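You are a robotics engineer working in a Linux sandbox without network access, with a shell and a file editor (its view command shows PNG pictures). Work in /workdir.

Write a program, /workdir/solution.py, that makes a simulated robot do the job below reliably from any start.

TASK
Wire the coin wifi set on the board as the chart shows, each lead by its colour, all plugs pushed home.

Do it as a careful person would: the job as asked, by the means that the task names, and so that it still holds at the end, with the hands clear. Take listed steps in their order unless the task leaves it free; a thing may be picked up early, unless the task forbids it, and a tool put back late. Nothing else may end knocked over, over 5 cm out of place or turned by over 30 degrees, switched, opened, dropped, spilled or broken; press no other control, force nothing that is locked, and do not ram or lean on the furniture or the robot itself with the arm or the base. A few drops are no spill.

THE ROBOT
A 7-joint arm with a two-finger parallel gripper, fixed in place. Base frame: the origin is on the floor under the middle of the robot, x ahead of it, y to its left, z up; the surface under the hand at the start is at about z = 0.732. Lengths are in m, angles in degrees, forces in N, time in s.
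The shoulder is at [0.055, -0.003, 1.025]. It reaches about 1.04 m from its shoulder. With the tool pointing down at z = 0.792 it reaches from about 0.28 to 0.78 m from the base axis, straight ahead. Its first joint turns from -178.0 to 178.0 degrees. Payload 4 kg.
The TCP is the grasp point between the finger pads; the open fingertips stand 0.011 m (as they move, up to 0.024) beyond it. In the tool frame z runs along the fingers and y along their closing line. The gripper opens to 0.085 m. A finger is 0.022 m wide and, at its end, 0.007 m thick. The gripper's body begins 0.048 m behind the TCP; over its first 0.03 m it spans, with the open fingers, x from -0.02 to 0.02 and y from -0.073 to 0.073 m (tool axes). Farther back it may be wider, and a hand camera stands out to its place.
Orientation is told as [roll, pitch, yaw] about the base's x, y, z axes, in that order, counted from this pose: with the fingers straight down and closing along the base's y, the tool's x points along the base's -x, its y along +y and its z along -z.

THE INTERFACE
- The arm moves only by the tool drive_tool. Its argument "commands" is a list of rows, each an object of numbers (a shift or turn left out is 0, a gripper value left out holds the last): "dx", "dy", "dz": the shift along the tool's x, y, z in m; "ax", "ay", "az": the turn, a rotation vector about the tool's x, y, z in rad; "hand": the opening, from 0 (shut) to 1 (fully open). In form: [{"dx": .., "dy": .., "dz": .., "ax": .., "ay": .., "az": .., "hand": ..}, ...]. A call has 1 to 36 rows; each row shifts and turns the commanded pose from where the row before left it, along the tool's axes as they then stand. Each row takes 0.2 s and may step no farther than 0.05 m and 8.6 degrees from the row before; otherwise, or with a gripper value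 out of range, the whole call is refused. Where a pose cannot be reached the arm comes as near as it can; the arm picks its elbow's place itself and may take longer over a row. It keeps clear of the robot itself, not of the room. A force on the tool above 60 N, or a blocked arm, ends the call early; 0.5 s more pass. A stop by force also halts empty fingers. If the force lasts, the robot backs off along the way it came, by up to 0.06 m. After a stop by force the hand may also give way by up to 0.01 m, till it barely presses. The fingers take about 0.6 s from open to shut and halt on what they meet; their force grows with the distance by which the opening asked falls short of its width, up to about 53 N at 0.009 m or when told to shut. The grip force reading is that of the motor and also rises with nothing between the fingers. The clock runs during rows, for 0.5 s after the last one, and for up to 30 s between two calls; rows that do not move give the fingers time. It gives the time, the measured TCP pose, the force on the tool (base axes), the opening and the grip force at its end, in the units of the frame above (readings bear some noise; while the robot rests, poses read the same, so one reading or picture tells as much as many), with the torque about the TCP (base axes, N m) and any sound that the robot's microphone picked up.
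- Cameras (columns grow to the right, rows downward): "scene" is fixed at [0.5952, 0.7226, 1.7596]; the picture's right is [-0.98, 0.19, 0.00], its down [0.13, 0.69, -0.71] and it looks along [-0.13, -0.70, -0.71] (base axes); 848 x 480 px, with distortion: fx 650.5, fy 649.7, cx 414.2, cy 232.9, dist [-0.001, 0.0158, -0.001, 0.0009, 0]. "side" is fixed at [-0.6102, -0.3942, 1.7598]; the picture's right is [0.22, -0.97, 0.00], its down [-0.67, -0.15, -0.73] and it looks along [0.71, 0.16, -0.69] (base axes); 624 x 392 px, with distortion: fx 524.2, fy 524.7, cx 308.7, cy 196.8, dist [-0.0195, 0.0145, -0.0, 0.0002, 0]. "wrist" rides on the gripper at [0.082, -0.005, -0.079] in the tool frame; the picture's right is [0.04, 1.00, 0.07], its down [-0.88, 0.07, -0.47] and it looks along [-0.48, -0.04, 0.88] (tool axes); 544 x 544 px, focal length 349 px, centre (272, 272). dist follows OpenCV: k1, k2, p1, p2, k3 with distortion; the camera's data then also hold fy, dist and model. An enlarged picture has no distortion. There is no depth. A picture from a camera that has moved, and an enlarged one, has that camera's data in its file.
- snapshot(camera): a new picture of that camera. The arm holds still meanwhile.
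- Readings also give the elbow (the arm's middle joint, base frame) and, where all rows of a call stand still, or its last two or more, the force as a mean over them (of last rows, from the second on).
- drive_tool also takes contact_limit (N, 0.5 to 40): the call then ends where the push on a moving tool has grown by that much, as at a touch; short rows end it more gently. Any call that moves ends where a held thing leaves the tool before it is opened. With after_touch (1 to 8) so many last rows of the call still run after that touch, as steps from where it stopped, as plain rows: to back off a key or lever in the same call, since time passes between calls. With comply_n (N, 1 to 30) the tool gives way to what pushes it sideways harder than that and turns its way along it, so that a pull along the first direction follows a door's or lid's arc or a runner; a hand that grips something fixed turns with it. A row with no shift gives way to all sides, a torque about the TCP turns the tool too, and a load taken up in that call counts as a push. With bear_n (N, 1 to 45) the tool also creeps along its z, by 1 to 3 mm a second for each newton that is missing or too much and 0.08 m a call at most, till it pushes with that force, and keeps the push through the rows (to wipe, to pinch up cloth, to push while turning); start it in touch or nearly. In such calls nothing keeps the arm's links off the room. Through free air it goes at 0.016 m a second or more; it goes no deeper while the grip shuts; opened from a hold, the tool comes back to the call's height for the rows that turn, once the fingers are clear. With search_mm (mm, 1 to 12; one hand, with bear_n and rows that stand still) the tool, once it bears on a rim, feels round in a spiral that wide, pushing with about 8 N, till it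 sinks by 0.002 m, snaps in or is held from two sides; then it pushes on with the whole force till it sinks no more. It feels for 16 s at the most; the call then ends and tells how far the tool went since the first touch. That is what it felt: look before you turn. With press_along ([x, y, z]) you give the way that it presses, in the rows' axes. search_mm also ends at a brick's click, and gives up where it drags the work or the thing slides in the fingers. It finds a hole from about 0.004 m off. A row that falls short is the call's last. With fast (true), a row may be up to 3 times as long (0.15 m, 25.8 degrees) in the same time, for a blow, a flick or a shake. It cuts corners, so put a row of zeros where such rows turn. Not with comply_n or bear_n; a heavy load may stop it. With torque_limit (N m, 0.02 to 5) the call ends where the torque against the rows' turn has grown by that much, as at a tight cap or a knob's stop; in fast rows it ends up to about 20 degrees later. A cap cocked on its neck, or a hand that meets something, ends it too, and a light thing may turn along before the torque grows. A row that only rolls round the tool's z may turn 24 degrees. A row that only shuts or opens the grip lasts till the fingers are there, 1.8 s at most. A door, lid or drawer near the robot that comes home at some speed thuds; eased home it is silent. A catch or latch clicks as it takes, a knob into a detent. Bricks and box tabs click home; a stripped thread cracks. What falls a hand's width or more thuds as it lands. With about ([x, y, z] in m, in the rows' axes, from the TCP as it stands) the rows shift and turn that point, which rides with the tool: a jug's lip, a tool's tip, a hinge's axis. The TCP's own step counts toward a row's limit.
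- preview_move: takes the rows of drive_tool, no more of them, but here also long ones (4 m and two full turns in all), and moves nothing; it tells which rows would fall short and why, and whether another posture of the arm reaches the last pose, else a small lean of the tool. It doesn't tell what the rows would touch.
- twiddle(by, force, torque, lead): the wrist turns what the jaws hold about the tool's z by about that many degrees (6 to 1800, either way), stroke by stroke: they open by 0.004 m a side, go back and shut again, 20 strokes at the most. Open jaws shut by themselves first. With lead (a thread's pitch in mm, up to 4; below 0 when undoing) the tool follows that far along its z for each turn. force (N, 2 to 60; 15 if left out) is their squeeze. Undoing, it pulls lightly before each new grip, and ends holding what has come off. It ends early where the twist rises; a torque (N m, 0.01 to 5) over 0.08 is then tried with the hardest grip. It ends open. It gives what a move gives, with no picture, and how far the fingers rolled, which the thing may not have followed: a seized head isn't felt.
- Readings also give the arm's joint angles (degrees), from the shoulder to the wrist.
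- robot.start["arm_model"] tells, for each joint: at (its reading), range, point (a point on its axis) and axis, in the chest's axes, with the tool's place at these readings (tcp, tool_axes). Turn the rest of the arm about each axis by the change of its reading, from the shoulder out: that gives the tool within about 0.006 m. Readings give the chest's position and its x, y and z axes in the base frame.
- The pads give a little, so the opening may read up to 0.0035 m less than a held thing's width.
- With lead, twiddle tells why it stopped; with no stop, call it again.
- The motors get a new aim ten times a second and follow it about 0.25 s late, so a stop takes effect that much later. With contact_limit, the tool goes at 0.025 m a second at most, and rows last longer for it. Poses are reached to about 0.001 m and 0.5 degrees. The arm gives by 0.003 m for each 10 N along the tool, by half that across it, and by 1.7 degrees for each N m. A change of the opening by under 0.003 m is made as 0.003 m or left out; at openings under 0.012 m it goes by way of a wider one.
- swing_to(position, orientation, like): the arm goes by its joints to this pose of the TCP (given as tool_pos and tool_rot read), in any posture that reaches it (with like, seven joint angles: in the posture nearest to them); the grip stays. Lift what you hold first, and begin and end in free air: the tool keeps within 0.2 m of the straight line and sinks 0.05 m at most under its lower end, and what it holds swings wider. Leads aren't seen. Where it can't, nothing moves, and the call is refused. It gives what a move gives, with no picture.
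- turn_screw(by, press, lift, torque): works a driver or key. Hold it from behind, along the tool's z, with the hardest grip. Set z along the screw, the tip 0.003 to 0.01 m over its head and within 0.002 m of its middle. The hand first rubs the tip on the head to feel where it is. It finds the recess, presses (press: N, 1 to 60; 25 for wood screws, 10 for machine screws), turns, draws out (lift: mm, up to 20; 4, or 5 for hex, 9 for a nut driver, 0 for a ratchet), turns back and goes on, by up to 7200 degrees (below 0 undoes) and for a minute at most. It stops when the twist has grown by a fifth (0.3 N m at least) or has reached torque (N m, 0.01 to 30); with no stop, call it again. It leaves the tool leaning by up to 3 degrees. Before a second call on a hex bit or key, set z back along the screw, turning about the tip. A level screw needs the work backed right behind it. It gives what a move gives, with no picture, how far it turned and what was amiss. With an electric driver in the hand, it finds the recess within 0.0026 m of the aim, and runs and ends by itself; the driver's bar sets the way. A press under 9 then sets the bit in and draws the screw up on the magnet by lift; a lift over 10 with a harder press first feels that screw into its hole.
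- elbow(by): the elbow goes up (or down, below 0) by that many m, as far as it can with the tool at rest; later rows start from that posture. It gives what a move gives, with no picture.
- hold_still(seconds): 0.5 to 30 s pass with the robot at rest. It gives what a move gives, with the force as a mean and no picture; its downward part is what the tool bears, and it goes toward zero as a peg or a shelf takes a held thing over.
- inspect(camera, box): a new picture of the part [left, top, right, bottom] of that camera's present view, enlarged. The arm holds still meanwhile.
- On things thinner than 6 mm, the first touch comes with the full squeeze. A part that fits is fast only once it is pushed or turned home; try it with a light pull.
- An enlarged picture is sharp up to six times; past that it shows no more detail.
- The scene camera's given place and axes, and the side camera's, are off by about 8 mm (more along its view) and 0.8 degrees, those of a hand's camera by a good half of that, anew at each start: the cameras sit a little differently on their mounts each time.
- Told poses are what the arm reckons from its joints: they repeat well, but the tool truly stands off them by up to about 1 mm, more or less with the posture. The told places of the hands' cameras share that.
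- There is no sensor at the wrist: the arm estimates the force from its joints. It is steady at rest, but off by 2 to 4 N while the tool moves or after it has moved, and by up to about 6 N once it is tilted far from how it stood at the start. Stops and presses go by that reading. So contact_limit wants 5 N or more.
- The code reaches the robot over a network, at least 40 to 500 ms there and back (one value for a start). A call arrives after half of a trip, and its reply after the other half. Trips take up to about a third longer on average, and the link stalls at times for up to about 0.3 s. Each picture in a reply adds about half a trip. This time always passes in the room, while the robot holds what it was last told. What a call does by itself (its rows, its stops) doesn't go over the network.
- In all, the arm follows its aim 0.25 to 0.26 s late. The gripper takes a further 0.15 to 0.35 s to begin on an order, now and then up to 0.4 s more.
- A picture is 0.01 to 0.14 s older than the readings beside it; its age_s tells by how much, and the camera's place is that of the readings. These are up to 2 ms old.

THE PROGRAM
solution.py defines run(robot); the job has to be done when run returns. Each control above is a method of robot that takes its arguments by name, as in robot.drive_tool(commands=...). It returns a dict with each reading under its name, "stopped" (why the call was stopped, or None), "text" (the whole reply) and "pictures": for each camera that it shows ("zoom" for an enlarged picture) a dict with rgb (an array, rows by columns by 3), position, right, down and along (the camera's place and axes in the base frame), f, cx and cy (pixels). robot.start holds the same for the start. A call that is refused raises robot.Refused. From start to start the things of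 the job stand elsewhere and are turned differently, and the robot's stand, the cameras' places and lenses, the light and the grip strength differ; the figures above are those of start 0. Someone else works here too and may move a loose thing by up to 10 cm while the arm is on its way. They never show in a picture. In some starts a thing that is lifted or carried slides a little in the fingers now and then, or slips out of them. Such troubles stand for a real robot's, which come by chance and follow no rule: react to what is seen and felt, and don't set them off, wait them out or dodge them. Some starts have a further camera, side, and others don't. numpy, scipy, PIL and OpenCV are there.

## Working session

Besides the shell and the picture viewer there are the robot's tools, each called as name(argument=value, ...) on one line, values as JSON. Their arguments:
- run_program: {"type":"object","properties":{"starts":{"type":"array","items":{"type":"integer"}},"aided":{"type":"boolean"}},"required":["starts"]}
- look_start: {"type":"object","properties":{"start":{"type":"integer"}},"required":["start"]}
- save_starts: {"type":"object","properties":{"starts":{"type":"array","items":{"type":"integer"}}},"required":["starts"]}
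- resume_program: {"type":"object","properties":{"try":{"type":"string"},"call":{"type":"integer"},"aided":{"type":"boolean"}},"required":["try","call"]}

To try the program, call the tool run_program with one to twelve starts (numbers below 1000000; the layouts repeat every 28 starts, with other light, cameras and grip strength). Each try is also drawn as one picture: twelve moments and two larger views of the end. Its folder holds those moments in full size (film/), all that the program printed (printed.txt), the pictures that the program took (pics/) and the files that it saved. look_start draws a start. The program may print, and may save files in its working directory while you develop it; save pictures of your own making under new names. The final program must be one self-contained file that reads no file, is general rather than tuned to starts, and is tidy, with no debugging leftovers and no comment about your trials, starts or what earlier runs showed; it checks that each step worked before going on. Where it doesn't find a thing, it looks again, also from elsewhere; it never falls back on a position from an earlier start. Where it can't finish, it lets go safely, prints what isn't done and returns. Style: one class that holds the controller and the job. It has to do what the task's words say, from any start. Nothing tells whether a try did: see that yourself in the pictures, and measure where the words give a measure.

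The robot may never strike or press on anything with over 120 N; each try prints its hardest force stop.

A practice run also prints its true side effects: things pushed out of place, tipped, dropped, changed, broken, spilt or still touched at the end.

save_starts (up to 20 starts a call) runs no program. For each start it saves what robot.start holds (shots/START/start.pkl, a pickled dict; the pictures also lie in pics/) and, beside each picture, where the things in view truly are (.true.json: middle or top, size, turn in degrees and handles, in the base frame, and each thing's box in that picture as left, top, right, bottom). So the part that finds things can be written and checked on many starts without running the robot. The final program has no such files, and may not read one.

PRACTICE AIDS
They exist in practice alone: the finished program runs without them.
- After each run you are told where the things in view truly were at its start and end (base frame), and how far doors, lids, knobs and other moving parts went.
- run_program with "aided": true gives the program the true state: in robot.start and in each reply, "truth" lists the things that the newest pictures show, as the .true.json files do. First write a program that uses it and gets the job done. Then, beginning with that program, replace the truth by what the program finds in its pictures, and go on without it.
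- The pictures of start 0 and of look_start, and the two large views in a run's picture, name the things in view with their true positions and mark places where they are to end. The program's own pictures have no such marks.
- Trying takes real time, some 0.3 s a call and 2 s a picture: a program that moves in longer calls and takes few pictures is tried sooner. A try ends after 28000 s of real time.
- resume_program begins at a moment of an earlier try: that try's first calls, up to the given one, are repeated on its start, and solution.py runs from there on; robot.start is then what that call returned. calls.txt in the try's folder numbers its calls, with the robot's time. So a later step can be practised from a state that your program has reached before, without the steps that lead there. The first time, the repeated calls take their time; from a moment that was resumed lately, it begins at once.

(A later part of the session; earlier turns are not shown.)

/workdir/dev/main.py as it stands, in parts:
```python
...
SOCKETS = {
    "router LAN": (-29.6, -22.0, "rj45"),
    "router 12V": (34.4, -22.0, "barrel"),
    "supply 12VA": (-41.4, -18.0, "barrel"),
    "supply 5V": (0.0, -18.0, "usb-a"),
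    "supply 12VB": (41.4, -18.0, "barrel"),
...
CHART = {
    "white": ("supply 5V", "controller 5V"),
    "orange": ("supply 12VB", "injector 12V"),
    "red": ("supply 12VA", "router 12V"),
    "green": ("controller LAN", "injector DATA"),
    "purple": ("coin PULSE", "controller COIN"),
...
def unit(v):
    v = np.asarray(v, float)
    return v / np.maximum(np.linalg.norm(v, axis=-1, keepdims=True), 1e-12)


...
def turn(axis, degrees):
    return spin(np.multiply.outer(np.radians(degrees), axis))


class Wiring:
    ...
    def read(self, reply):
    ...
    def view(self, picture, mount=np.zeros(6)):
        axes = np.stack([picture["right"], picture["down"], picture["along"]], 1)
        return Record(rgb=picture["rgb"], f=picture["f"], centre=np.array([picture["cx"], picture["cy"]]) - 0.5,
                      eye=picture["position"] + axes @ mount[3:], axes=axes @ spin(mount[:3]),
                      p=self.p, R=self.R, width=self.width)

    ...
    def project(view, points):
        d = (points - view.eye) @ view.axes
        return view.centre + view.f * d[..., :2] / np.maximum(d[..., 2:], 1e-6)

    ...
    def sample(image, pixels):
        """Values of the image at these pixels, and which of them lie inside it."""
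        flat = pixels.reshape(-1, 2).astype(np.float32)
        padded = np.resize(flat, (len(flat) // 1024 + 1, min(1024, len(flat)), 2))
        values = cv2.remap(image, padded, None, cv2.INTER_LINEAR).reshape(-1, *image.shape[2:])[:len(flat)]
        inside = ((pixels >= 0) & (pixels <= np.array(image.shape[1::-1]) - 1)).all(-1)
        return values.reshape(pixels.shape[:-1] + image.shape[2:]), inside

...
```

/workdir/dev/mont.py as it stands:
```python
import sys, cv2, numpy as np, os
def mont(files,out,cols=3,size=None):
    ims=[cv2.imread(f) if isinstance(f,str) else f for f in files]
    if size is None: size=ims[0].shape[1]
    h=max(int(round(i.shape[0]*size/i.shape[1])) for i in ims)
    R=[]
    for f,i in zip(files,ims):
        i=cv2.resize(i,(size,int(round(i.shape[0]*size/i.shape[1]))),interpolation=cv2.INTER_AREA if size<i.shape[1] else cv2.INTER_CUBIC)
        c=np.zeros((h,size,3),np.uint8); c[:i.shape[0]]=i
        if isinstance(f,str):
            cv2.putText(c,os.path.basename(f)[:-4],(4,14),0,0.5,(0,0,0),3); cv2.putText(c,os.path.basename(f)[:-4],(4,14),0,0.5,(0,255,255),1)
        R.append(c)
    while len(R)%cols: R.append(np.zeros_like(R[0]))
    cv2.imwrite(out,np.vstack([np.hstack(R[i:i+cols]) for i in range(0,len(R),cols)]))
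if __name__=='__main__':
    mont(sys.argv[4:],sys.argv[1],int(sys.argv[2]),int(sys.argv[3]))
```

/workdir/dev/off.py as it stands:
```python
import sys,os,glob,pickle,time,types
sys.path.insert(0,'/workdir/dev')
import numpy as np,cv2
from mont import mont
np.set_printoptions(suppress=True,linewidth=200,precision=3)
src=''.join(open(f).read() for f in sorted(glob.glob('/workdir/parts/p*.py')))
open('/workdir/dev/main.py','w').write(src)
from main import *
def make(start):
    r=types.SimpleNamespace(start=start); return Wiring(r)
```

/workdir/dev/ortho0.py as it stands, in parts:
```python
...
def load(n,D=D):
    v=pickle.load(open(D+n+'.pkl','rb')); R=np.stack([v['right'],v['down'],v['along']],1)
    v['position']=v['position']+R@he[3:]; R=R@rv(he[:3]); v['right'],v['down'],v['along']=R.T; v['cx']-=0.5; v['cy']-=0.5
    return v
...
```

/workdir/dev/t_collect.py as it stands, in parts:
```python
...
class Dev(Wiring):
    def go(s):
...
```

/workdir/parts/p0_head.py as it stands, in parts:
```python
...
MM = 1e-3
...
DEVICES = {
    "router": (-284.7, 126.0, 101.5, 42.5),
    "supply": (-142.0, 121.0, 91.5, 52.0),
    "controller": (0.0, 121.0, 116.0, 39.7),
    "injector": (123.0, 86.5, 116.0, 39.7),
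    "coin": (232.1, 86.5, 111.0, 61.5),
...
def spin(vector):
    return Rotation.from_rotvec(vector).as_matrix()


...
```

View /workdir/pics/a.png

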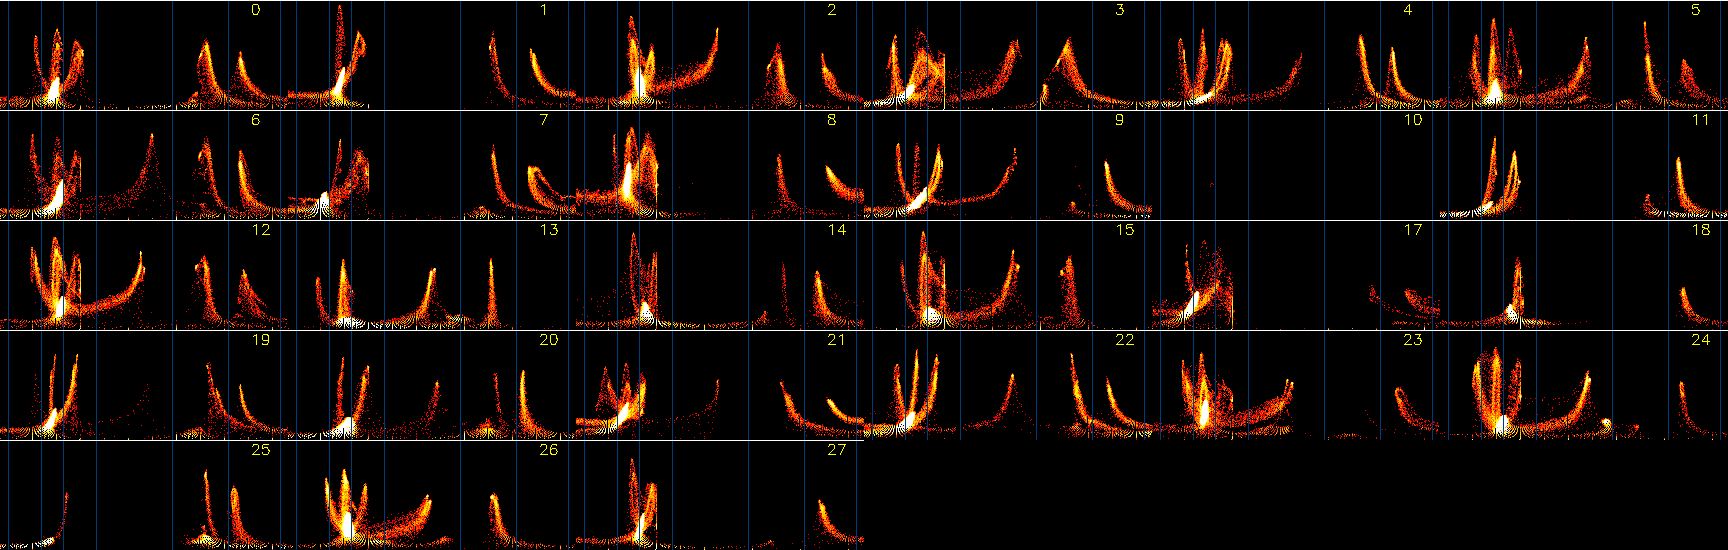

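```bash
cd /workdir && python3 - <<'E'
p='parts/p0_head.py'; s=open(p).read()
s=s.replace('BEZEL =','''# Colours of the leads: range of hue, and the mix of red, green and blue in which each stands out.
HUES = {
    "white": (0, 360, (0, 0, 1)),
    "orange": (12, 39, (1, 0, -1)),
    "red": (-30, 12, (1, -1, 0)),
    "green": (85, 175, (-1, 1, 0)),
    "purple": (245, 315, (0, -1, 1)),
    "yellow": (39, 80, (0, 1, -1)),
    "blue": (185, 245, (-1, 0, 1)),
}
# Plugs (mm): width, thickness and edge radius of the body, then width, thickness and length of the tip.
PLUGS = {
    "rj45": (15.0, 12.0, 2.0, 11.8, 8.2, 12.3),
    "barrel": (11.0, 11.0, 5.5, 5.5, 5.5, 9.5),
    "jack": (10.0, 10.0, 5.0, 3.5, 3.5, 13.5),
    "usb-a": (15.7, 8.7, 2.0, 12.0, 4.5, 8.5),
    "usb-c": (12.2, 7.8, 2.0, 8.3, 2.5, 6.2),
}
BODY, BOOT, CABLE = 22.5 * MM, 9 * MM, 3.8 * MM
BEZEL =''')
open(p,'w').write(s)
E
cat > parts/p4_leads.py <<'E'

    # ------------------------------------------------------------------ finding leads

    @staticmethod
    def hand_boxes(width):
        """Boxes in the tool's frame that hold the fingers, the gripper, its cameras and the wrist."""
        half = width / MM / 2
        boxes = [((-x, x), sorted((side * half, side * (half + y))), z) for side in (1, -1) for x, y, z in
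                 ((11, 6.5, (13.5, 23.5)), (11, 13, (-12, 13.5)), (19, 24, (-30, -12)), (19, 42, (-48, -30)))]
        boxes += [((-20, 20), (-70, 70), (-78, -48)), ((-40, 40), (-60, 60), (-100, -78)),
                  ((-44, 44), (-44, 44), (-310, -100)), ((68, 112), (-23, 13), (-115, -75)),
                  ((-60, -33), (-20, 20), (-135, -85)), ((40, 80), (-46, 46), (-175, -125))]
        return np.array(boxes) * MM

    def board_boxes(self):
        """Boxes in the board's frame: the six devices, then the plate."""
        boxes = [((x - w * self.scale / 2, x + w * self.scale / 2), (-d * self.scale / 2, d * self.scale / 2),
                  (0, h * self.scale)) for x, w, d, h in DEVICES.values()]
        return np.array(boxes + [((-365, 395), (-72, 72), (0, 14))]) * MM

    def outline(self, view, boxes, origin, axes):
        mask = np.zeros(view.rgb.shape[:2], np.uint8)
        for box in boxes:
            corners = origin + np.array(list(itertools.product(*box))) @ axes.T
            if ((corners - view.eye) @ view.axes[:, 2]).min() > 0.01:
                cv2.fillConvexPoly(mask, cv2.convexHull(self.project(view, corners).astype(np.int32)), 1)
        return mask > 0

    def local(self, points):
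        return (points - self.origin) @ self.axes

    def paint(self, view):
        """Marks in the view the pixels of each lead, and those where a lead could not be told."""
        rgb = cv2.GaussianBlur(view.rgb.astype(np.float32), (0, 0), 0.7)
        hue, saturation, value = cv2.split(cv2.cvtColor(rgb, cv2.COLOR_RGB2HSV))
        size = int(0.026 * view.f / (view.eye[2] - self.origin[2])) | 1
        window = np.ones((size, size), np.uint8)
        hand = self.outline(view, self.hand_boxes(view.width)[:9] + [-MM, MM], view.p, view.R)
        boxes = self.board_boxes() + [-1.5 * MM, 1.5 * MM]
        devices = self.outline(view, boxes[:6], self.origin, self.axes)
        controller = self.outline(view, boxes[2:3], self.origin, self.axes)
        wood = ~hand & ~devices & ((hue + 20) % 360 < 90) & (saturation > 0.1)
        table = np.median(rgb[wood][::7], 0) if wood.mean() > 0.02 else np.array([130, 105, 85])
        view.masks, view.blind = {}, {}
        for colour, (low, high, mix) in HUES.items():
            tint = rgb @ np.float32(mix)
            if colour == "white":
                fits = (saturation < 0.25) & (value > 1.15 * table.max())
            else:
                fits = ((hue - low) % 360 < high - low) & (saturation * value > 30) & (saturation > 0.25)
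            if colour in ("orange", "yellow"):
                fits &= saturation > min(0.08 + np.ptp(table) / table.max(), 1.4 - value.max() / 255 if colour == "yellow" else 0.6)
            blind = hand | (devices if colour == "white" else controller if colour == "blue" else False)
            lift = tint - np.maximum(cv2.morphologyEx(tint, cv2.MORPH_OPEN, window), table @ mix)
            peak = cv2.dilate(lift * (fits & ~blind), window[:size // 3, :size // 3])
            view.masks[colour] = (fits & ~blind & (peak > 42) & (lift > 0.45 * peak)).astype(np.float32)
            view.blind[colour] = blind.astype(np.float32)
        return view
E
cat >> dev/off.py <<'E'
PAL=dict(white=(255,255,255),orange=(0,140,255),red=(0,0,255),green=(0,255,0),purple=(255,0,200),yellow=(0,255,255),blue=(255,80,0))
def loadd(i):
    D=pickle.load(open(f'/workdir/dev/d{i}.pkl','rb')); w=make(D['start']); w.__dict__.update(D['state']); return w,D
def maskim(v):
    im=(v.rgb[:,:,::-1].mean(-1,keepdims=True).repeat(3,-1)*0.35).astype(np.uint8)
    for c,m in v.masks.items(): im[m>0.5]=PAL[c]
    return im
E
cat > dev/o_mask.py <<'E'
from off import *
ims=[]
for i in (1,2,12,15,20):
    w,D=loadd(i)
    for v in D['sur'][1:4]:
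        t=time.time(); w.paint(v); ims.append(maskim(v)[:370])
print(time.time()-t)
mont(ims,'pics/a.png',3,500)
E
python3 dev/o_mask.py
```

```text
0.05272221565246582
```

View /workdir/pics/a.png

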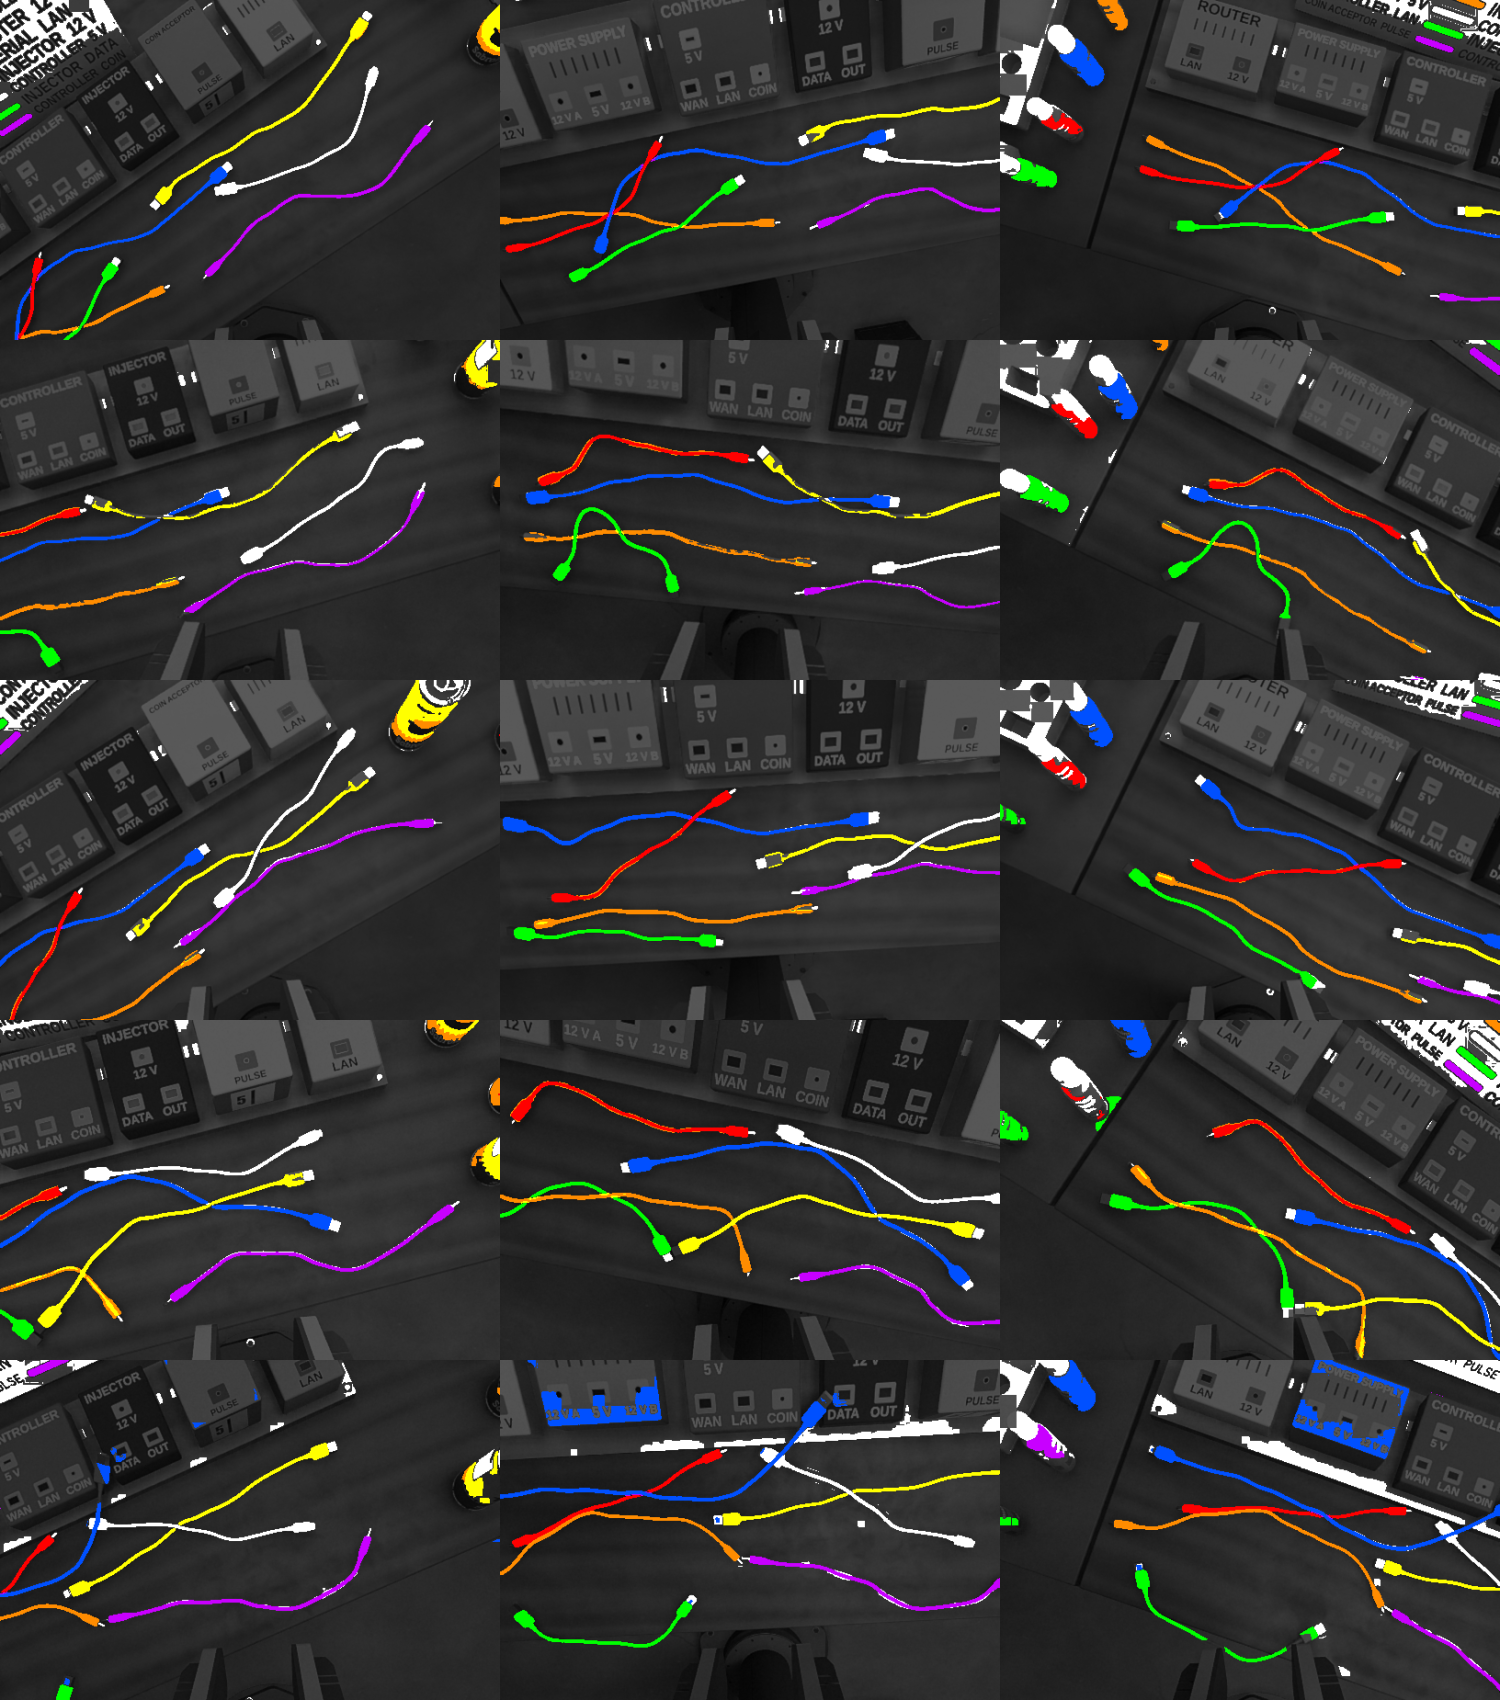

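```bash
cd /workdir && python3 - <<'E'
p='parts/p4_leads.py'; s=open(p).read()
a=s.index('    def paint')
s=s[:a]+'''    def paint(self, view):
        """Marks in the view the pixels of each lead, and those where that lead could be told at all."""
        rgb = cv2.GaussianBlur(view.rgb.astype(np.float32), (0, 0), 0.7)
        hue, saturation, value = cv2.split(cv2.cvtColor(rgb, cv2.COLOR_RGB2HSV))
        per_mm = MM * view.f / (view.eye[2] - self.origin[2])
        coarse = cv2.resize(view.rgb, None, fx=0.4 / per_mm, fy=0.4 / per_mm, interpolation=cv2.INTER_AREA)
        ground = cv2.resize(cv2.medianBlur(coarse, 19), rgb.shape[1::-1]).astype(np.float32)
        hand = self.outline(view, self.hand_boxes(view.width)[:9] + [-MM, MM], view.p, view.R)
        boxes = self.board_boxes() + [-1.5 * MM, 1.5 * MM]
        devices, controller, plate = (self.outline(view, part, self.origin, self.axes)
                                      for part in (boxes[:6], boxes[2:3], boxes[6:] + [-3 * MM, 3 * MM]))
        plate &= ~devices & ~hand
        timber = np.percentile(rgb[plate], 70, axis=0) if plate.any() else np.zeros(3)
        glare = (value > 248) & (hue > 25) & (hue < 70) & (saturation > 0.12)
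        window = np.ones((int(9 * per_mm) | 1,) * 2, np.uint8)
        view.masks, view.seen = {}, {}
        for colour, (low, high, mix) in HUES.items():
            seen = ~(hand | (devices if colour == "white" else controller if colour == "blue" else False))
            if colour == "white":
                fits = (saturation < 0.27) & (rgb[..., 0] > 1.1 * np.minimum(ground[..., 0], 215))
            else:
                fits = ((hue - low) % 360 < high - low) & (saturation * value > 30) & (saturation > 0.3) & ~glare
            lift = rgb @ np.float32(mix) - np.maximum(ground @ np.float32(mix), np.where(plate, timber @ mix, -20))
            peak = cv2.dilate(lift * (fits & seen), window)
            view.masks[colour], view.seen[colour] = fits & seen & (peak > 40) & (lift > 0.42 * peak), seen
        gaps = [cv2.distanceTransform((~view.masks[colour]).astype(np.uint8), cv2.DIST_L2, 3) for colour in ("orange", "yellow")]
        glare &= (np.minimum(*gaps) < 7 * per_mm) & (np.abs(rgb - ground).max(-1) > 35)
        view.masks["orange"] |= glare & (gaps[0] < gaps[1])
        view.masks["yellow"] |= glare & (gaps[0] >= gaps[1])
        view.layers = {colour: np.dstack([view.masks[colour], view.seen[colour]]).astype(np.float32) for colour in HUES}
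        return view

    def cover(self, views, colour, points):
        """In how many views each point has the lead's colour, and in how many it can be seen."""
        total = sum(self.sample(view.layers[colour], self.project(view, points))[0] for view in views)
        return total[..., 0], total[..., 1]

    def floor(self, points):
        """The height of the table, plate or device under these points."""
        flat, boxes = self.local(points)[..., None, :2], self.board_boxes()
        over = ((flat > boxes[:, :2, 0]) & (flat < boxes[:, :2, 1])).all(-1)
        return self.origin[2] + (over * boxes[:, 2, 1]).max(-1)

    def trace(self, views, colour):
        """Points in space that have the lead's colour in all views that show them."""
        found = [np.zeros((0, 3))]
        for view in views:
            stride = max(1, int(1.8 * MM * view.f / (view.eye[2] - self.origin[2])))
            pixels = np.argwhere(view.masks[colour][::stride, ::stride])[:, ::-1] * stride
            rays = self.rays(view, pixels)[:, None]
            levels = self.origin[2] + np.arange(1.5, 130, 2.0)[:, None] * MM
            points = (view.eye + rays * (levels - view.eye[2]) / rays[..., 2:]).reshape(-1, 3)
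            x, y, z = self.local(points).T
            points = points[(abs(x) < 0.5) & (y > -0.42) & (y < 0.12) & ((z < 0.03) | ((abs(x) < 0.4) & (y > -0.17) & (y < 0.09)))]
            if len(points):
                hits, sights = self.cover(views, colour, points)
                found.append(points[(hits > 1.5) & (hits > 0.8 * sights)])
        points = np.unique(np.round(np.vstack(found) / (1.5 * MM)), axis=0) * 1.5 * MM
        return points[points[:, 2] > self.floor(points)]

    def plug_score(self, views, colour, kind, middles, axes):
        """How much the lead's colour looks like a plug's body with a cable behind it and nothing round it."""
        width, thickness, _, _, _, tip = PLUGS[kind]
        inner, outer = 0.19 * (width + thickness), width / 2 + 3.2
        front = 14.5 + (tip if colour == "white" else 0)
        marks = np.array([(t, s, 1 / 15) for t in (-9, -4.5, 0, 4.5, 9) for s in (-inner, 0, inner)]
                         + [(t, 0, 0.1) for t in (-14, -18, -22, -26)]
                         + [(t, s, -0.06) for t in (-8, 0, 8) for s in (-outer, outer)]
                         + [(t, s, -0.06) for t in (-15, -21) for s in (-5, 5)]
                         + [(t, s, -0.07) for t in (front, front + 4) for s in (-inner, 0, inner)])
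        total = weight = 0
        for view in views:
            across = unit(np.cross(axes, middles - view.eye))
            points = middles[..., None, :] + MM * (marks[:, :1] * axes[..., None, :] + marks[:, 1:2] * across[..., None, :])
            values = self.sample(view.layers[colour], self.project(view, points))[0]
            shown = values[..., 1].mean(-1) > 0.7
            total, weight = total + shown * (values[..., 0] @ marks[:, 2]), weight + shown
        return total / np.maximum(weight, 2.2) / 1.4

    def spot_plugs(self, views, colour, kinds, points):
        """The loose plugs of a lead, the most plug-like first."""
        points = points[points[:, 2] < self.floor(points) + 0.06]
        if len(points) == 0:
            return []
        bulk = cKDTree(points).query_ball_point(points, 5 * MM, return_length=True)
        directions = np.array([turn(Z, heading) @ turn(Y, dip) @ X for dip in range(-40, 81, 20) for heading in range(0, 360, 12)])
        random, plugs = np.random.default_rng(0), []
        while bulk.max() > 45 and len(plugs) < 14:
            seed = points[bulk.argmax()]
            bulk[np.linalg.norm(points - seed, axis=1) < 0.016] = 0
            for kind in kinds:
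                axes = np.repeat(directions, 5, 0)
                middles = seed + axes * np.resize([-8, -4, 0, 4, 8], len(axes))[:, None] * MM
                for spread in (1.0, 0.7, 0.45, 0.3, 0.0):
                    score = self.plug_score(views, colour, kind, middles, axes) - 0.1 * abs(axes[:, 2])
                    best = np.repeat(np.argsort(-score)[:12], 25)
                    middles = middles[best] + random.normal(0, 2.2 * MM * spread, (len(best), 3))
                    axes = unit(axes[best] + random.normal(0, 0.13 * spread, (len(best), 3)))
                plugs.append(Record(colour=colour, kind=kind, middle=middles.mean(0), axis=unit(axes.mean(0)), score=score.max()))
        plugs.sort(key=lambda plug: -plug.score)
        return [plug for i, plug in enumerate(plugs)
                if plug.score > 0.45 and all(np.linalg.norm(plug.middle - other.middle) > 0.02 for other in plugs[:i])]
'''
open(p,'w').write(s)
E
cat > dev/o_spot.py <<'E'
from off import *
ims=[]
for i in (1,2,12,15,20):
    w,D=loadd(i); V=[w.paint(v) for v in D['sur']]; im=[maskim(V[1]),maskim(V[3])]
    for c in CHART:
        t=time.time(); P=w.trace(V,c); t1=time.time(); L=w.spot_plugs(V,c,sorted({SOCKETS[s][2] for s in CHART[c]}),P); o=''
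        T=[t for t in D['truth'] if t['name']==c+' plug']
        for p in L:
            o+=f' | {p.kind} {p.score:.2f}'
            ce=p.middle+p.axis*(PLUGS[p.kind][5]-9)/2000
            for tt in T:
                if np.linalg.norm(tt['centre']-ce)<0.02: o+=f" {((ce-tt['centre'])*1000).round().astype(int)} {(np.degrees(np.arctan2(p.axis[1],p.axis[0]))-tt['yaw']-90+180)%360-180:.0f} {np.degrees(np.arcsin(p.axis[2]))+90-tt['tilt']:.0f}"
            for v,m in zip((V[1],V[3]),im):
                a,b=w.project(v,np.array([p.middle,p.middle+0.04*p.axis])).astype(int); cv2.arrowedLine(m,tuple(a),tuple(b),PAL[c],1)
        print(i,c,len(P),f'{t1-t:.1f} {time.time()-t1:.1f}',o)
    if i in (2,12,20): ims+=[m[:370] for m in im]
mont(ims,'pics/a.png',3,500)
E
python3 dev/o_spot.py
```

```text
1 white 11096 0.2 0.7  | usb-a 0.99 [ 0 -1  6] 1 5 | usb-c 0.91 [0 0 1] -0 0 | usb-a 0.72 | usb-c 0.72
1 orange 7809 0.2 0.5  | barrel 0.99 [1 0 3] 1 3 | barrel 0.90 [1 0 1] -1 1 | barrel 0.69 | barrel 0.66 | barrel 0.64 | barrel 0.59 | barrel 0.57 | barrel 0.56
1 red 5445 0.1 0.5  | barrel 0.96 [ 0 -1  2] 0 2 | barrel 0.92 [1 1 0] -1 1 | barrel 0.68 | barrel 0.65 | barrel 0.60 | barrel 0.57 | barrel 0.56 | barrel 0.56 | barrel 0.53
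1 green 9235 0.1 0.5  | rj45 0.99 | rj45 0.97 | rj45 0.66 | rj45 0.56 | rj45 0.55 | rj45 0.53 | rj45 0.53 | rj45 0.50
1 purple 8661 0.1 0.5  | jack 0.96 | jack 0.91 | jack 0.67 | jack 0.66 | jack 0.57
1 yellow 9068 0.1 0.5  | rj45 0.99 [ 0 -1  2] -2 1 | rj45 0.91 [0 0 0] 0 1 | rj45 0.53 | rj45 0.53 | rj45 0.53 | rj45 0.49 | rj45 0.45
1 blue 9322 0.2 0.5  | rj45 1.00 [0 2 1] -0 0 | rj45 0.99 [-1  0  1] 2 6 | rj45 0.71 | rj45 0.52 | rj45 0.51 | rj45 0.51 | rj45 0.49
2 white 13328 0.2 0.5  | usb-a 0.98 [-2 -3  3] 2 -3 | usb-c 0.91 [0 1 4] 1 0 | usb-c 0.80 | usb-a 0.64 | usb-c 0.64
2 orange 6779 0.1 0.5  | barrel 0.87 [-2 -1  1] 3 4 | barrel 0.85 [-1 -1  1] 4 4 | barrel 0.69 | barrel 0.66 | barrel 0.64 | barrel 0.61 | barrel 0.59 | barrel 0.59 | barrel 0.58 | barrel 0.58
2 red 4233 0.1 0.5  | barrel 0.94 [-2 -1 -1] 1 0 | barrel 0.92 [-1  0  1] 2 2 | barrel 0.59 | barrel 0.54 | barrel 0.53 | barrel 0.51 | barrel 0.48
2 green 8074 0.1 0.5  | rj45 1.00 | rj45 0.91 | rj45 0.60 | rj45 0.56 | rj45 0.55 | rj45 0.55 | rj45 0.55 | rj45 0.49
2 purple 2476 0.0 0.2  | jack 0.80 | jack 0.65
2 yellow 7343 0.2 0.5  | rj45 0.92 [-2  0  3] 2 4 | rj45 0.88 [0 1 0] 3 -1 | rj45 0.56 | rj45 0.54 | rj45 0.53 | rj45 0.53 | rj45 0.51 | rj45 0.51
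2 blue 8802 0.2 0.5  | rj45 0.99 [-1 -1  2] -0 6 | rj45 0.96 [-1  2  4] -1 4 | rj45 0.63 | rj45 0.59 | rj45 0.51 | rj45 0.51
12 white 14126 0.2 0.5  | usb-a 0.99 [ 0 -1  0] 2 -1 | usb-c 0.91 [1 1 3] 1 0 | usb-a 0.71
12 orange 8325 0.1 0.5  | barrel 0.95 [1 1 1] 1 4 | barrel 0.94 [1 0 1] -2 8 | barrel 0.60 | barrel 0.58 | barrel 0.58 | barrel 0.58 | barrel 0.57 | barrel 0.50
12 red 4955 0.1 0.5  | barrel 0.99 [1 0 1] 1 2 | barrel 0.98 [0 0 2] -0 5 | barrel 0.65 | barrel 0.55 | barrel 0.55 | barrel 0.54 | barrel 0.54 | barrel 0.52
12 green 7205 0.1 0.5  | rj45 0.97 | rj45 0.88 | rj45 0.57 | rj45 0.55 | rj45 0.54 | rj45 0.54 | rj45 0.53 | rj45 0.47
12 purple 3743 0.0 0.5  | jack 0.91 | jack 0.83 | jack 0.54 | jack 0.52 | jack 0.52 | jack 0.51 | jack 0.51 | jack 0.49 | jack 0.49
12 yellow 10038 0.1 0.5  | rj45 0.94 [ 0 -1  2] 2 2 | rj45 0.86 [1 1 2] -1 2 | rj45 0.63 | rj45 0.55 | rj45 0.55 | rj45 0.54 | rj45 0.48
12 blue 11371 0.2 0.5  | rj45 0.99 [ 0 -1  1] 0 6 | rj45 0.97 [0 0 3] -0 1 | rj45 0.74 | rj45 0.55 | rj45 0.52 | rj45 0.50
15 white 11318 0.3 0.5  | usb-a 1.00 [-1 -1  1] -2 -1 | usb-c 0.91 [0 0 0] 1 -0 | usb-c 0.74 | usb-c 0.73 | usb-c 0.70
15 orange 6439 0.1 0.5  | barrel 0.96 [-1  1  2] 3 4 | barrel 0.91 [0 0 1] -2 1 | barrel 0.63 | barrel 0.59 | barrel 0.58 | barrel 0.57 | barrel 0.54
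15 red 3655 0.1 0.5  | barrel 0.98 [0 1 0] -0 -0 | barrel 0.97 [-1  0  2] 0 3 | barrel 0.56 | barrel 0.53 | barrel 0.53 | barrel 0.51 | barrel 0.49
15 green 6891 0.1 0.5  | rj45 0.99 | rj45 0.91 | rj45 0.62 | rj45 0.53 | rj45 0.52 | rj45 0.52 | rj45 0.51
15 purple 4781 0.0 0.5  | jack 0.98 | jack 0.90 | jack 0.55 | jack 0.55 | jack 0.55 | jack 0.54 | jack 0.53 | jack 0.51 | jack 0.49
15 yellow 8854 0.1 0.5  | rj45 0.98 [0 0 4] 3 12 | rj45 0.94 [0 1 2] 1 5 | rj45 0.56 | rj45 0.54 | rj45 0.53 | rj45 0.53 | rj45 0.52 | rj45 0.52 | rj45 0.49
15 blue 11952 0.2 0.5  | rj45 0.99 [ 0 -1  3] -2 1 | rj45 0.99 [1 1 2] -0 4 | rj45 0.64 | rj45 0.62 | rj45 0.55 | rj45 0.54 | rj45 0.53
20 white 8131 0.2 0.5  | usb-c 1.00 [-1 -1  2] 1 0 | usb-a 0.84 [-2 -1  1] 0 1 | usb-c 0.72 | usb-a 0.71 | usb-c 0.68
20 orange 4284 0.1 0.5  | barrel 0.95 [0 0 1] -0 2 | barrel 0.90 [ 0  0 -1] 1 -1 | barrel 0.58 | barrel 0.56 | barrel 0.56 | barrel 0.54 | barrel 0.54 | barrel 0.53
20 red 3657 0.1 0.5  | barrel 0.98 [-1 -1  1] -0 4 | barrel 0.94 [-1  0  2] -1 4 | barrel 0.58 | barrel 0.58 | barrel 0.57 | barrel 0.56 | barrel 0.54 | barrel 0.51
20 green 4720 0.0 0.5  | rj45 1.00 | rj45 0.98 | rj45 0.54 | rj45 0.54 | rj45 0.53 | rj45 0.52 | rj45 0.52 | rj45 0.48 | rj45 0.47
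20 purple 4914 0.1 0.5  | jack 0.98 | jack 0.91 | jack 0.60 | jack 0.59 | jack 0.58 | jack 0.57
20 yellow 7126 0.1 0.5  | rj45 0.97 [-1 -2  4] -1 11 | rj45 0.91 [0 0 1] 2 -1 | rj45 0.52 | rj45 0.52 | rj45 0.51 | rj45 0.51 | rj45 0.49 | rj45 0.49 | rj45 0.46
20 blue 12001 0.3 0.5  | rj45 0.91 [-1 -1  2] -1 0 | rj45 0.67 | rj45 0.61 [ -1   6 -14] 161 24 | rj45 0.52 | rj45 0.50 | rj45 0.45 [-1  3 13] 3 -24
```

```bash
cd /workdir && python3 - <<'E'
p='parts/p4_leads.py'; s=open(p).read()
s=s.replace('''[(t, s, 1 / 15) for t in (-9, -4.5, 0, 4.5, 9) for s in (-inner, 0, inner)]''','''[(t, s, 0.09 if s else 0.02) for t in (-9, -4.5, 0, 4.5, 9) for s in (-inner, 0, inner)]''')
s=s.replace('''inner, outer = 0.19 * (width + thickness)''','''inner, outer = 0.17 * (width + thickness)''')
s=s.replace('''                    score = self.plug_score(views, colour, kind, middles, axes) - 0.1 * abs(axes[:, 2])
''','''                    aloft = np.clip(middles[:, 2] - self.floor(middles) - 0.006, 0, 0.04)
                    score = self.plug_score(views, colour, kind, middles, axes) - 0.05 * abs(axes[:, 2]) - 2 * aloft
''')
s+='''
    @staticmethod
    def plug_parts(kind):
        """Corner points of body, boot, cable and tip in a plug's frame: x to the tip, y along its width."""
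        width, thickness, radius, tip_width, tip_thickness, tip = np.array(PLUGS[kind]) * MM
        angles = np.radians(np.arange(9, 360, 18))
        circle = np.c_[np.cos(angles), np.sin(angles)]

        def ring(x, w, t, r):
            return np.c_[np.full(len(circle), x), np.sign(circle) * [w / 2 - r, t / 2 - r] + r * circle]

        ease = 0.3 * MM if width == thickness else radius
        body = [ring(end * (BODY / 2 - ease * (1 - s)), width - 2 * ease * (1 - c), thickness - 2 * ease * (1 - c),
                     radius - ease * (1 - c)) for end in (1, -1) for s, c in ((0, 1), (0.707, 0.707), (1, 0))]
        rounds = [ring(-BODY / 2 - x, d, d, d / 2) for x, d in ((0, 7.2 * MM), (BOOT, 5.3 * MM), (BOOT - MM, CABLE), (2 * BOOT, CABLE))]
        nose = [ring(BODY / 2 + x, tip_width, tip_thickness, tip_width / 2 if width == thickness else 0) for x in (0, tip)]
        return [np.vstack(part) for part in (body, rounds[:2], rounds[2:], nose)]

    def silhouette(self, view, plug):
        """Points along the outline of a plug's coloured parts in a view, with their outward directions."""
        parts = [plug.middle + plug.size * part @ plug.axes.T for part in self.shapes[plug.kind]]
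        pixels = [self.project(view, part).astype(np.float32) for part in parts]
        hulls = [cv2.convexHull(part, returnPoints=False)[:, 0] for part in pixels]
        tip_hides = plug.colour == "white" or plug.axes[:, 0] @ (plug.middle - view.eye) < 0
        points, normals = [], []
        for k, others in ((0, [1, 2, 3] if tip_hides else [1, 2]), (1, [0, 2])):
            loop = parts[k][np.r_[hulls[k], hulls[k][0]]]
            edges = np.diff(loop, axis=0)
            outward = np.cross(edges, unit(loop[1:] - view.eye))
            lengths = np.r_[0, np.cumsum(np.linalg.norm(outward, axis=1))]
            where = np.interp(np.arange(0, lengths[-1] - 1e-5, 0.8 * MM), lengths, np.arange(len(lengths)))
            index = where.astype(int)
            spots = loop[index] + (where - index)[:, None] * edges[index]
            shown, flat = np.ones(len(spots), bool), self.project(view, spots)[:, None]
            for corners in (pixels[j][hulls[j]] for j in others):
                sides, spokes = np.roll(corners, -1, 0) - corners, flat - corners
                shown &= (sides[:, 0] * spokes[..., 1] - sides[:, 1] * spokes[..., 0]).min(1) < 0
            points.append(spots[shown])
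            normals.append(unit(outward[index[shown]]))
        return np.vstack(points), np.vstack(normals)

    @staticmethod
    def tint(view, colour):
        """An image that is high on the lead's colour, in light and in shade."""
        rgb = cv2.GaussianBlur(view.rgb.astype(np.float32), (0, 0), 1.2)
        if colour == "white":
            return np.log(rgb[..., 2] + 25) / 3
        return rgb @ np.float32(HUES[colour][2]) / (rgb.max(-1) + 40)

    def snap_outline(self, views, tints, plug, reaches, slack):
        """Moves a plug's model onto the edges in the pictures; slack tells how far each of its seven values may go."""
        plug, moved = Record(**vars(plug)), np.zeros(7)
        for reach in reaches:
            offsets, effects, gaps, strengths = np.arange(-reach - 0.3, reach + 0.31, 0.1), [], [], []
            for view, tint in zip(views, tints):
                points, normals = self.silhouette(view, plug)
                profile, inside = self.sample(tint, self.project(view, points[:, None] + MM * offsets[:, None] * normals[:, None]))
                fall = (profile[:, :-6] - profile[:, 6:]) * inside.all(1)[:, None]
                best = (fall * (1 - 0.4 * (offsets[3:-3] / reach) ** 2)).argmax(1)
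                arm, normals = (points - plug.middle) @ plug.axes / MM, normals @ plug.axes
                effects.append(np.c_[normals, np.cross(arm, normals), (arm * normals).sum(1)])
                gaps.append(offsets[3 + best])
                strengths.append(np.clip(fall[np.arange(len(best)), best] / 0.2, 0, 1))
            effect, gap, strength = np.vstack(effects), np.concatenate(gaps), np.concatenate(strengths)
            step = np.zeros(7)
            for _ in range(5):
                weight = strength / (1 + ((gap - effect @ step) / (0.2 * reach)) ** 2)
                step = np.linalg.solve(effect.T * weight @ effect + np.diag(slack ** -2), effect.T @ (weight * gap) - moved / slack ** 2)
            moved += step
            plug.middle, plug.axes = plug.middle + plug.axes @ step[:3] * MM, plug.axes @ spin(step[3:6])
            plug.size += step[6]
        plug.axis, plug.fit = plug.axes[:, 0], np.mean(strength / (1 + ((gap - effect @ step) / 0.25) ** 2))
        return plug

    def fit_plug(self, views, guess, kinds):
        """The plug's exact pose and kind, from enlarged pictures."""
        tints, across = [self.tint(view, guess.colour) for view in views], unit(np.cross(Z, guess.axis))
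        level, fits = np.stack([guess.axis, across, np.cross(guess.axis, across)], 1), []
        for kind in kinds:
            for roll in (0,) if kind in ROUND else (0, 30, 60, 90, -60, -30):
                plug = Record(colour=guess.colour, kind=kind, middle=guess.middle, axes=level @ turn(X, roll), size=1.0)
                fits.append(self.snap_outline(views, tints, plug, (4, 3, 2, 1.2, 0.8, 0.8), np.array([9, 9, 9, 0.3, 0.5, 0.5, 0.015])))
        return max(fits, key=lambda plug: plug.fit + 0.03 * abs(plug.axes[2, 2]))
'''
open(p,'w').write(s)
p='parts/p0_head.py'; s=open(p).read()
s=s.replace('BODY, BOOT','ROUND = ("barrel", "jack")\nBODY, BOOT')
s+='''        self.shapes = {kind: self.plug_parts(kind) for kind in PLUGS}
'''
open(p,'w').write(s)
E
cat >> dev/off.py <<'E'
def drawplug(w,v,p,im=None):
    im=v.rgb[:,:,::-1].copy() if im is None else im
    for x in w.project(v,w.silhouette(v,p)[0]): cv2.circle(im,tuple((x*4).astype(int)),5,(0,0,0),-1,cv2.LINE_AA,2)
    h=cv2.convexHull(w.project(v,p.middle+p.size*w.shapes[p.kind][3]@p.axes.T).astype(np.int32)); cv2.polylines(im,[h],True,(0,0,255),1)
    return im
E
cat > dev/o_fit.py <<'E'
from off import *
ims=[]; rs=np.random.default_rng(1)
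for i in (1,2,12,15,20):
    w,D=loadd(i)
    for tt,V in D['close']:
        c=tt['name'].split()[0]; a=turn(Z,tt['yaw']+90)@turn(Y,90-tt['tilt'])@X
        g=Record(colour=c,middle=np.array(tt['centre'])+rs.normal(0,.0015,3)+[0,0,.002],axis=unit(a+rs.normal(0,.06,3)))
        t=time.time(); p=w.fit_plug(V,g,sorted({SOCKETS[s][2] for s in CHART[c]})); ce=p.middle+p.axis*(PLUGS[p.kind][5]-9)/2000
        print(i,c,p.kind,f"fit {p.fit:.2f} s {p.size:.3f} {((ce-tt['centre'])*1000).round(1)} yaw {(np.degrees(np.arctan2(p.axis[1],p.axis[0]))-tt['yaw']-90+180)%360-180:.1f} pitch {np.degrees(np.arcsin(p.axis[2]))+90-tt['tilt']:.1f} ({tt['tilt']}) roll {np.degrees(np.arcsin(p.axes[2,1])):.0f}",tt['size'][2])
        if i in (1,20) and c!='red': ims+=[drawplug(w,v,p)[90:450,90:450] for v in V[:1]]
print(time.time()-t)
mont(ims,'pics/a.png',6,300)
E
python3 dev/o_fit.py
```

```text
1 orange barrel fit 0.72 s 0.992 [0.6 0.6 0.7] yaw -0.0 pitch 0.9 (90) roll -2 0.039
1 red barrel fit 0.86 s 0.990 [ 0.6  0.4 -1.1] yaw -0.3 pitch 0.5 (90) roll 10 0.039
1 blue rj45 fit 0.75 s 0.983 [ 0.5  0.5 -1.1] yaw -0.0 pitch -0.4 (84) roll -1 0.043
1 red barrel fit 0.80 s 0.986 [ 1.3  0.7 -1.2] yaw -0.5 pitch -0.1 (88) roll -2 0.039
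1 orange barrel fit 0.79 s 0.987 [ 0.5 -0.1 -1.4] yaw -0.2 pitch -4.2 (90) roll -1 0.039
1 yellow rj45 fit 0.80 s 0.983 [ 0.2 -0.1 -0.6] yaw -0.2 pitch 2.4 (90) roll 0 0.043
1 white usb-a fit 0.73 s 0.989 [ 0.2 -0.3  0.5] yaw 0.7 pitch -1.4 (90) roll 3 0.039
1 blue rj45 fit 0.65 s 0.993 [ 0.5  0.7 -0.6] yaw 0.6 pitch 9.3 (90) roll 1 0.043
1 white usb-c fit 0.84 s 0.990 [ 0.8  0.3 -0.4] yaw -0.2 pitch 0.4 (90) roll 2 0.037
1 yellow rj45 fit 0.83 s 0.984 [ 0.1  0.2 -1.2] yaw 0.1 pitch 1.1 (90) roll -1 0.043
2 orange barrel fit 0.41 s 0.998 [-0.7 -1.   0.9] yaw -1.2 pitch 10.1 (90) roll -1 0.039
2 blue rj45 fit 0.78 s 0.983 [-0.7  0.1 -0.8] yaw -0.1 pitch 1.3 (90) roll 1 0.042
2 red barrel fit 0.80 s 0.985 [-1.2 -0.4  0.5] yaw -0.5 pitch -0.5 (90) roll -6 0.039
2 red barrel fit 0.82 s 0.989 [-1.   0.  -0.8] yaw 0.2 pitch -6.0 (90) roll 1 0.039
2 yellow rj45 fit 0.72 s 0.981 [-1.   0.2  0.3] yaw -0.2 pitch 0.3 (87) roll -0 0.042
2 orange barrel fit 0.74 s 0.995 [-1.1 -0.4 -0.2] yaw -0.8 pitch -8.0 (90) roll 3 0.039
2 blue rj45 fit 0.74 s 0.994 [-0.3  0.5 -0.1] yaw 0.5 pitch 11.2 (90) roll -4 0.042
2 white usb-a fit 0.82 s 0.985 [-1.2  0.   0.2] yaw -0.2 pitch -5.3 (90) roll 1 0.039
2 yellow rj45 fit 0.86 s 0.984 [-0.4  0.1 -0.5] yaw -0.0 pitch 2.7 (90) roll -1 0.042
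2 white usb-c fit 0.79 s 0.991 [-0.2  0.4 -0.8] yaw -0.1 pitch 5.5 (90) roll 0 0.036
12 orange barrel fit 0.83 s 1.007 [0.4 1.  0. ] yaw 0.0 pitch 0.5 (90) roll 2 0.041
12 blue rj45 fit 0.89 s 1.002 [ 0.7  0.1 -0.5] yaw -0.1 pitch 1.0 (90) roll -0 0.044
12 red barrel fit 0.61 s 1.001 [-0.1  0.9 -0.3] yaw 0.9 pitch 3.6 (90) roll -2 0.041
12 red barrel fit 0.92 s 1.001 [ 0.6  0.1 -0. ] yaw -0.1 pitch 0.1 (88) roll -1 0.041
12 yellow rj45 fit 0.94 s 1.003 [ 0.5  0.2 -0.5] yaw 0.5 pitch -1.2 (90) roll 1 0.044
12 orange barrel fit 0.79 s 1.005 [ 0.9  0.5 -0.2] yaw 0.3 pitch 0.5 (90) roll 2 0.041
12 blue rj45 fit 0.83 s 1.004 [ 0.5  0.3 -0.7] yaw 0.6 pitch -1.4 (90) roll -3 0.044
12 white usb-a fit 0.75 s 1.007 [ 0.6  0.5 -0.3] yaw 0.2 pitch -1.1 (87) roll 1 0.04
12 yellow rj45 fit 0.89 s 1.004 [ 1.5  0.4 -0.7] yaw 0.1 pitch -0.6 (90) roll -2 0.044
12 white usb-c fit 0.86 s 1.008 [ 0.9 -0.3 -0.2] yaw 0.7 pitch 1.2 (90) roll -0 0.038
15 orange barrel fit 0.90 s 1.005 [-0.1  0.3 -0.3] yaw -0.7 pitch 1.1 (89) roll -0 0.041
15 red barrel fit 0.96 s 1.003 [-0.1  0.4  0.8] yaw -0.5 pitch 0.2 (90) roll 0 0.041
15 blue rj45 fit 0.93 s 1.001 [-0.6 -0.5  1.5] yaw -0.0 pitch -0.4 (90) roll -0 0.044
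15 yellow rj45 fit 0.92 s 1.003 [-0.2  0.4  1.2] yaw 0.2 pitch -0.0 (86) roll 0 0.044
15 red barrel fit 0.94 s 1.001 [-1.  -0.3  1. ] yaw -0.1 pitch -0.6 (90) roll 0 0.041
15 orange barrel fit 0.90 s 1.005 [-0.8  0.5  1.3] yaw -0.5 pitch 0.2 (90) roll 4 0.041
15 white usb-a fit 0.84 s 0.998 [-1.  -0.3  0.5] yaw -0.5 pitch 2.4 (90) roll -9 0.041
15 yellow rj45 fit 0.83 s 1.005 [0.2 0.3 1. ] yaw -0.2 pitch 0.3 (90) roll -1 0.044
15 blue rj45 fit 0.80 s 1.005 [-0.7  0.4 -0.5] yaw -0.1 pitch -0.6 (90) roll -0 0.044
15 white usb-c fit 0.80 s 1.005 [-0.4  0.5  1.7] yaw -0.2 pitch 0.2 (90) roll -1 0.038
20 orange barrel fit 0.75 s 0.992 [-0.5 -0.3 -1.4] yaw 0.5 pitch -2.1 (90) roll 5 0.039
20 blue rj45 fit 0.80 s 0.991 [-0.9 -0.9 -0. ] yaw -0.8 pitch 10.9 (90) roll 4 0.042
20 red barrel fit 0.63 s 0.990 [-0.9  0.1 -2.1] yaw 0.7 pitch -1.5 (90) roll -3 0.039
20 red barrel fit 0.64 s 0.988 [-0.8 -0.8 -1. ] yaw 0.4 pitch -0.4 (90) roll 3 0.039
20 yellow rj45 fit 0.72 s 0.991 [-0.5 -0.9 -0.3] yaw -0.8 pitch 11.5 (90) roll 3 0.042
20 orange barrel fit 0.66 s 0.985 [-0.6 -0.1  0.5] yaw 0.0 pitch -0.3 (90) roll -3 0.039
20 white usb-a fit 0.57 s 0.990 [-1.  -0.5 -0.6] yaw 0.8 pitch -2.7 (89) roll 6 0.038
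20 blue rj45 fit 0.66 s 0.990 [-0.9 -0.6 -0. ] yaw 3.9 pitch 2.0 (114) roll -10 0.042
20 white usb-c fit 0.71 s 0.992 [-1.6 -0.7  1.9] yaw 0.6 pitch 1.7 (90) roll -51 0.036
20 yellow rj45 fit 0.74 s 0.988 [-0.8 -0.3 -0.9] yaw 0.1 pitch 3.7 (90) roll -4 0.042
0.08815670013427734
```

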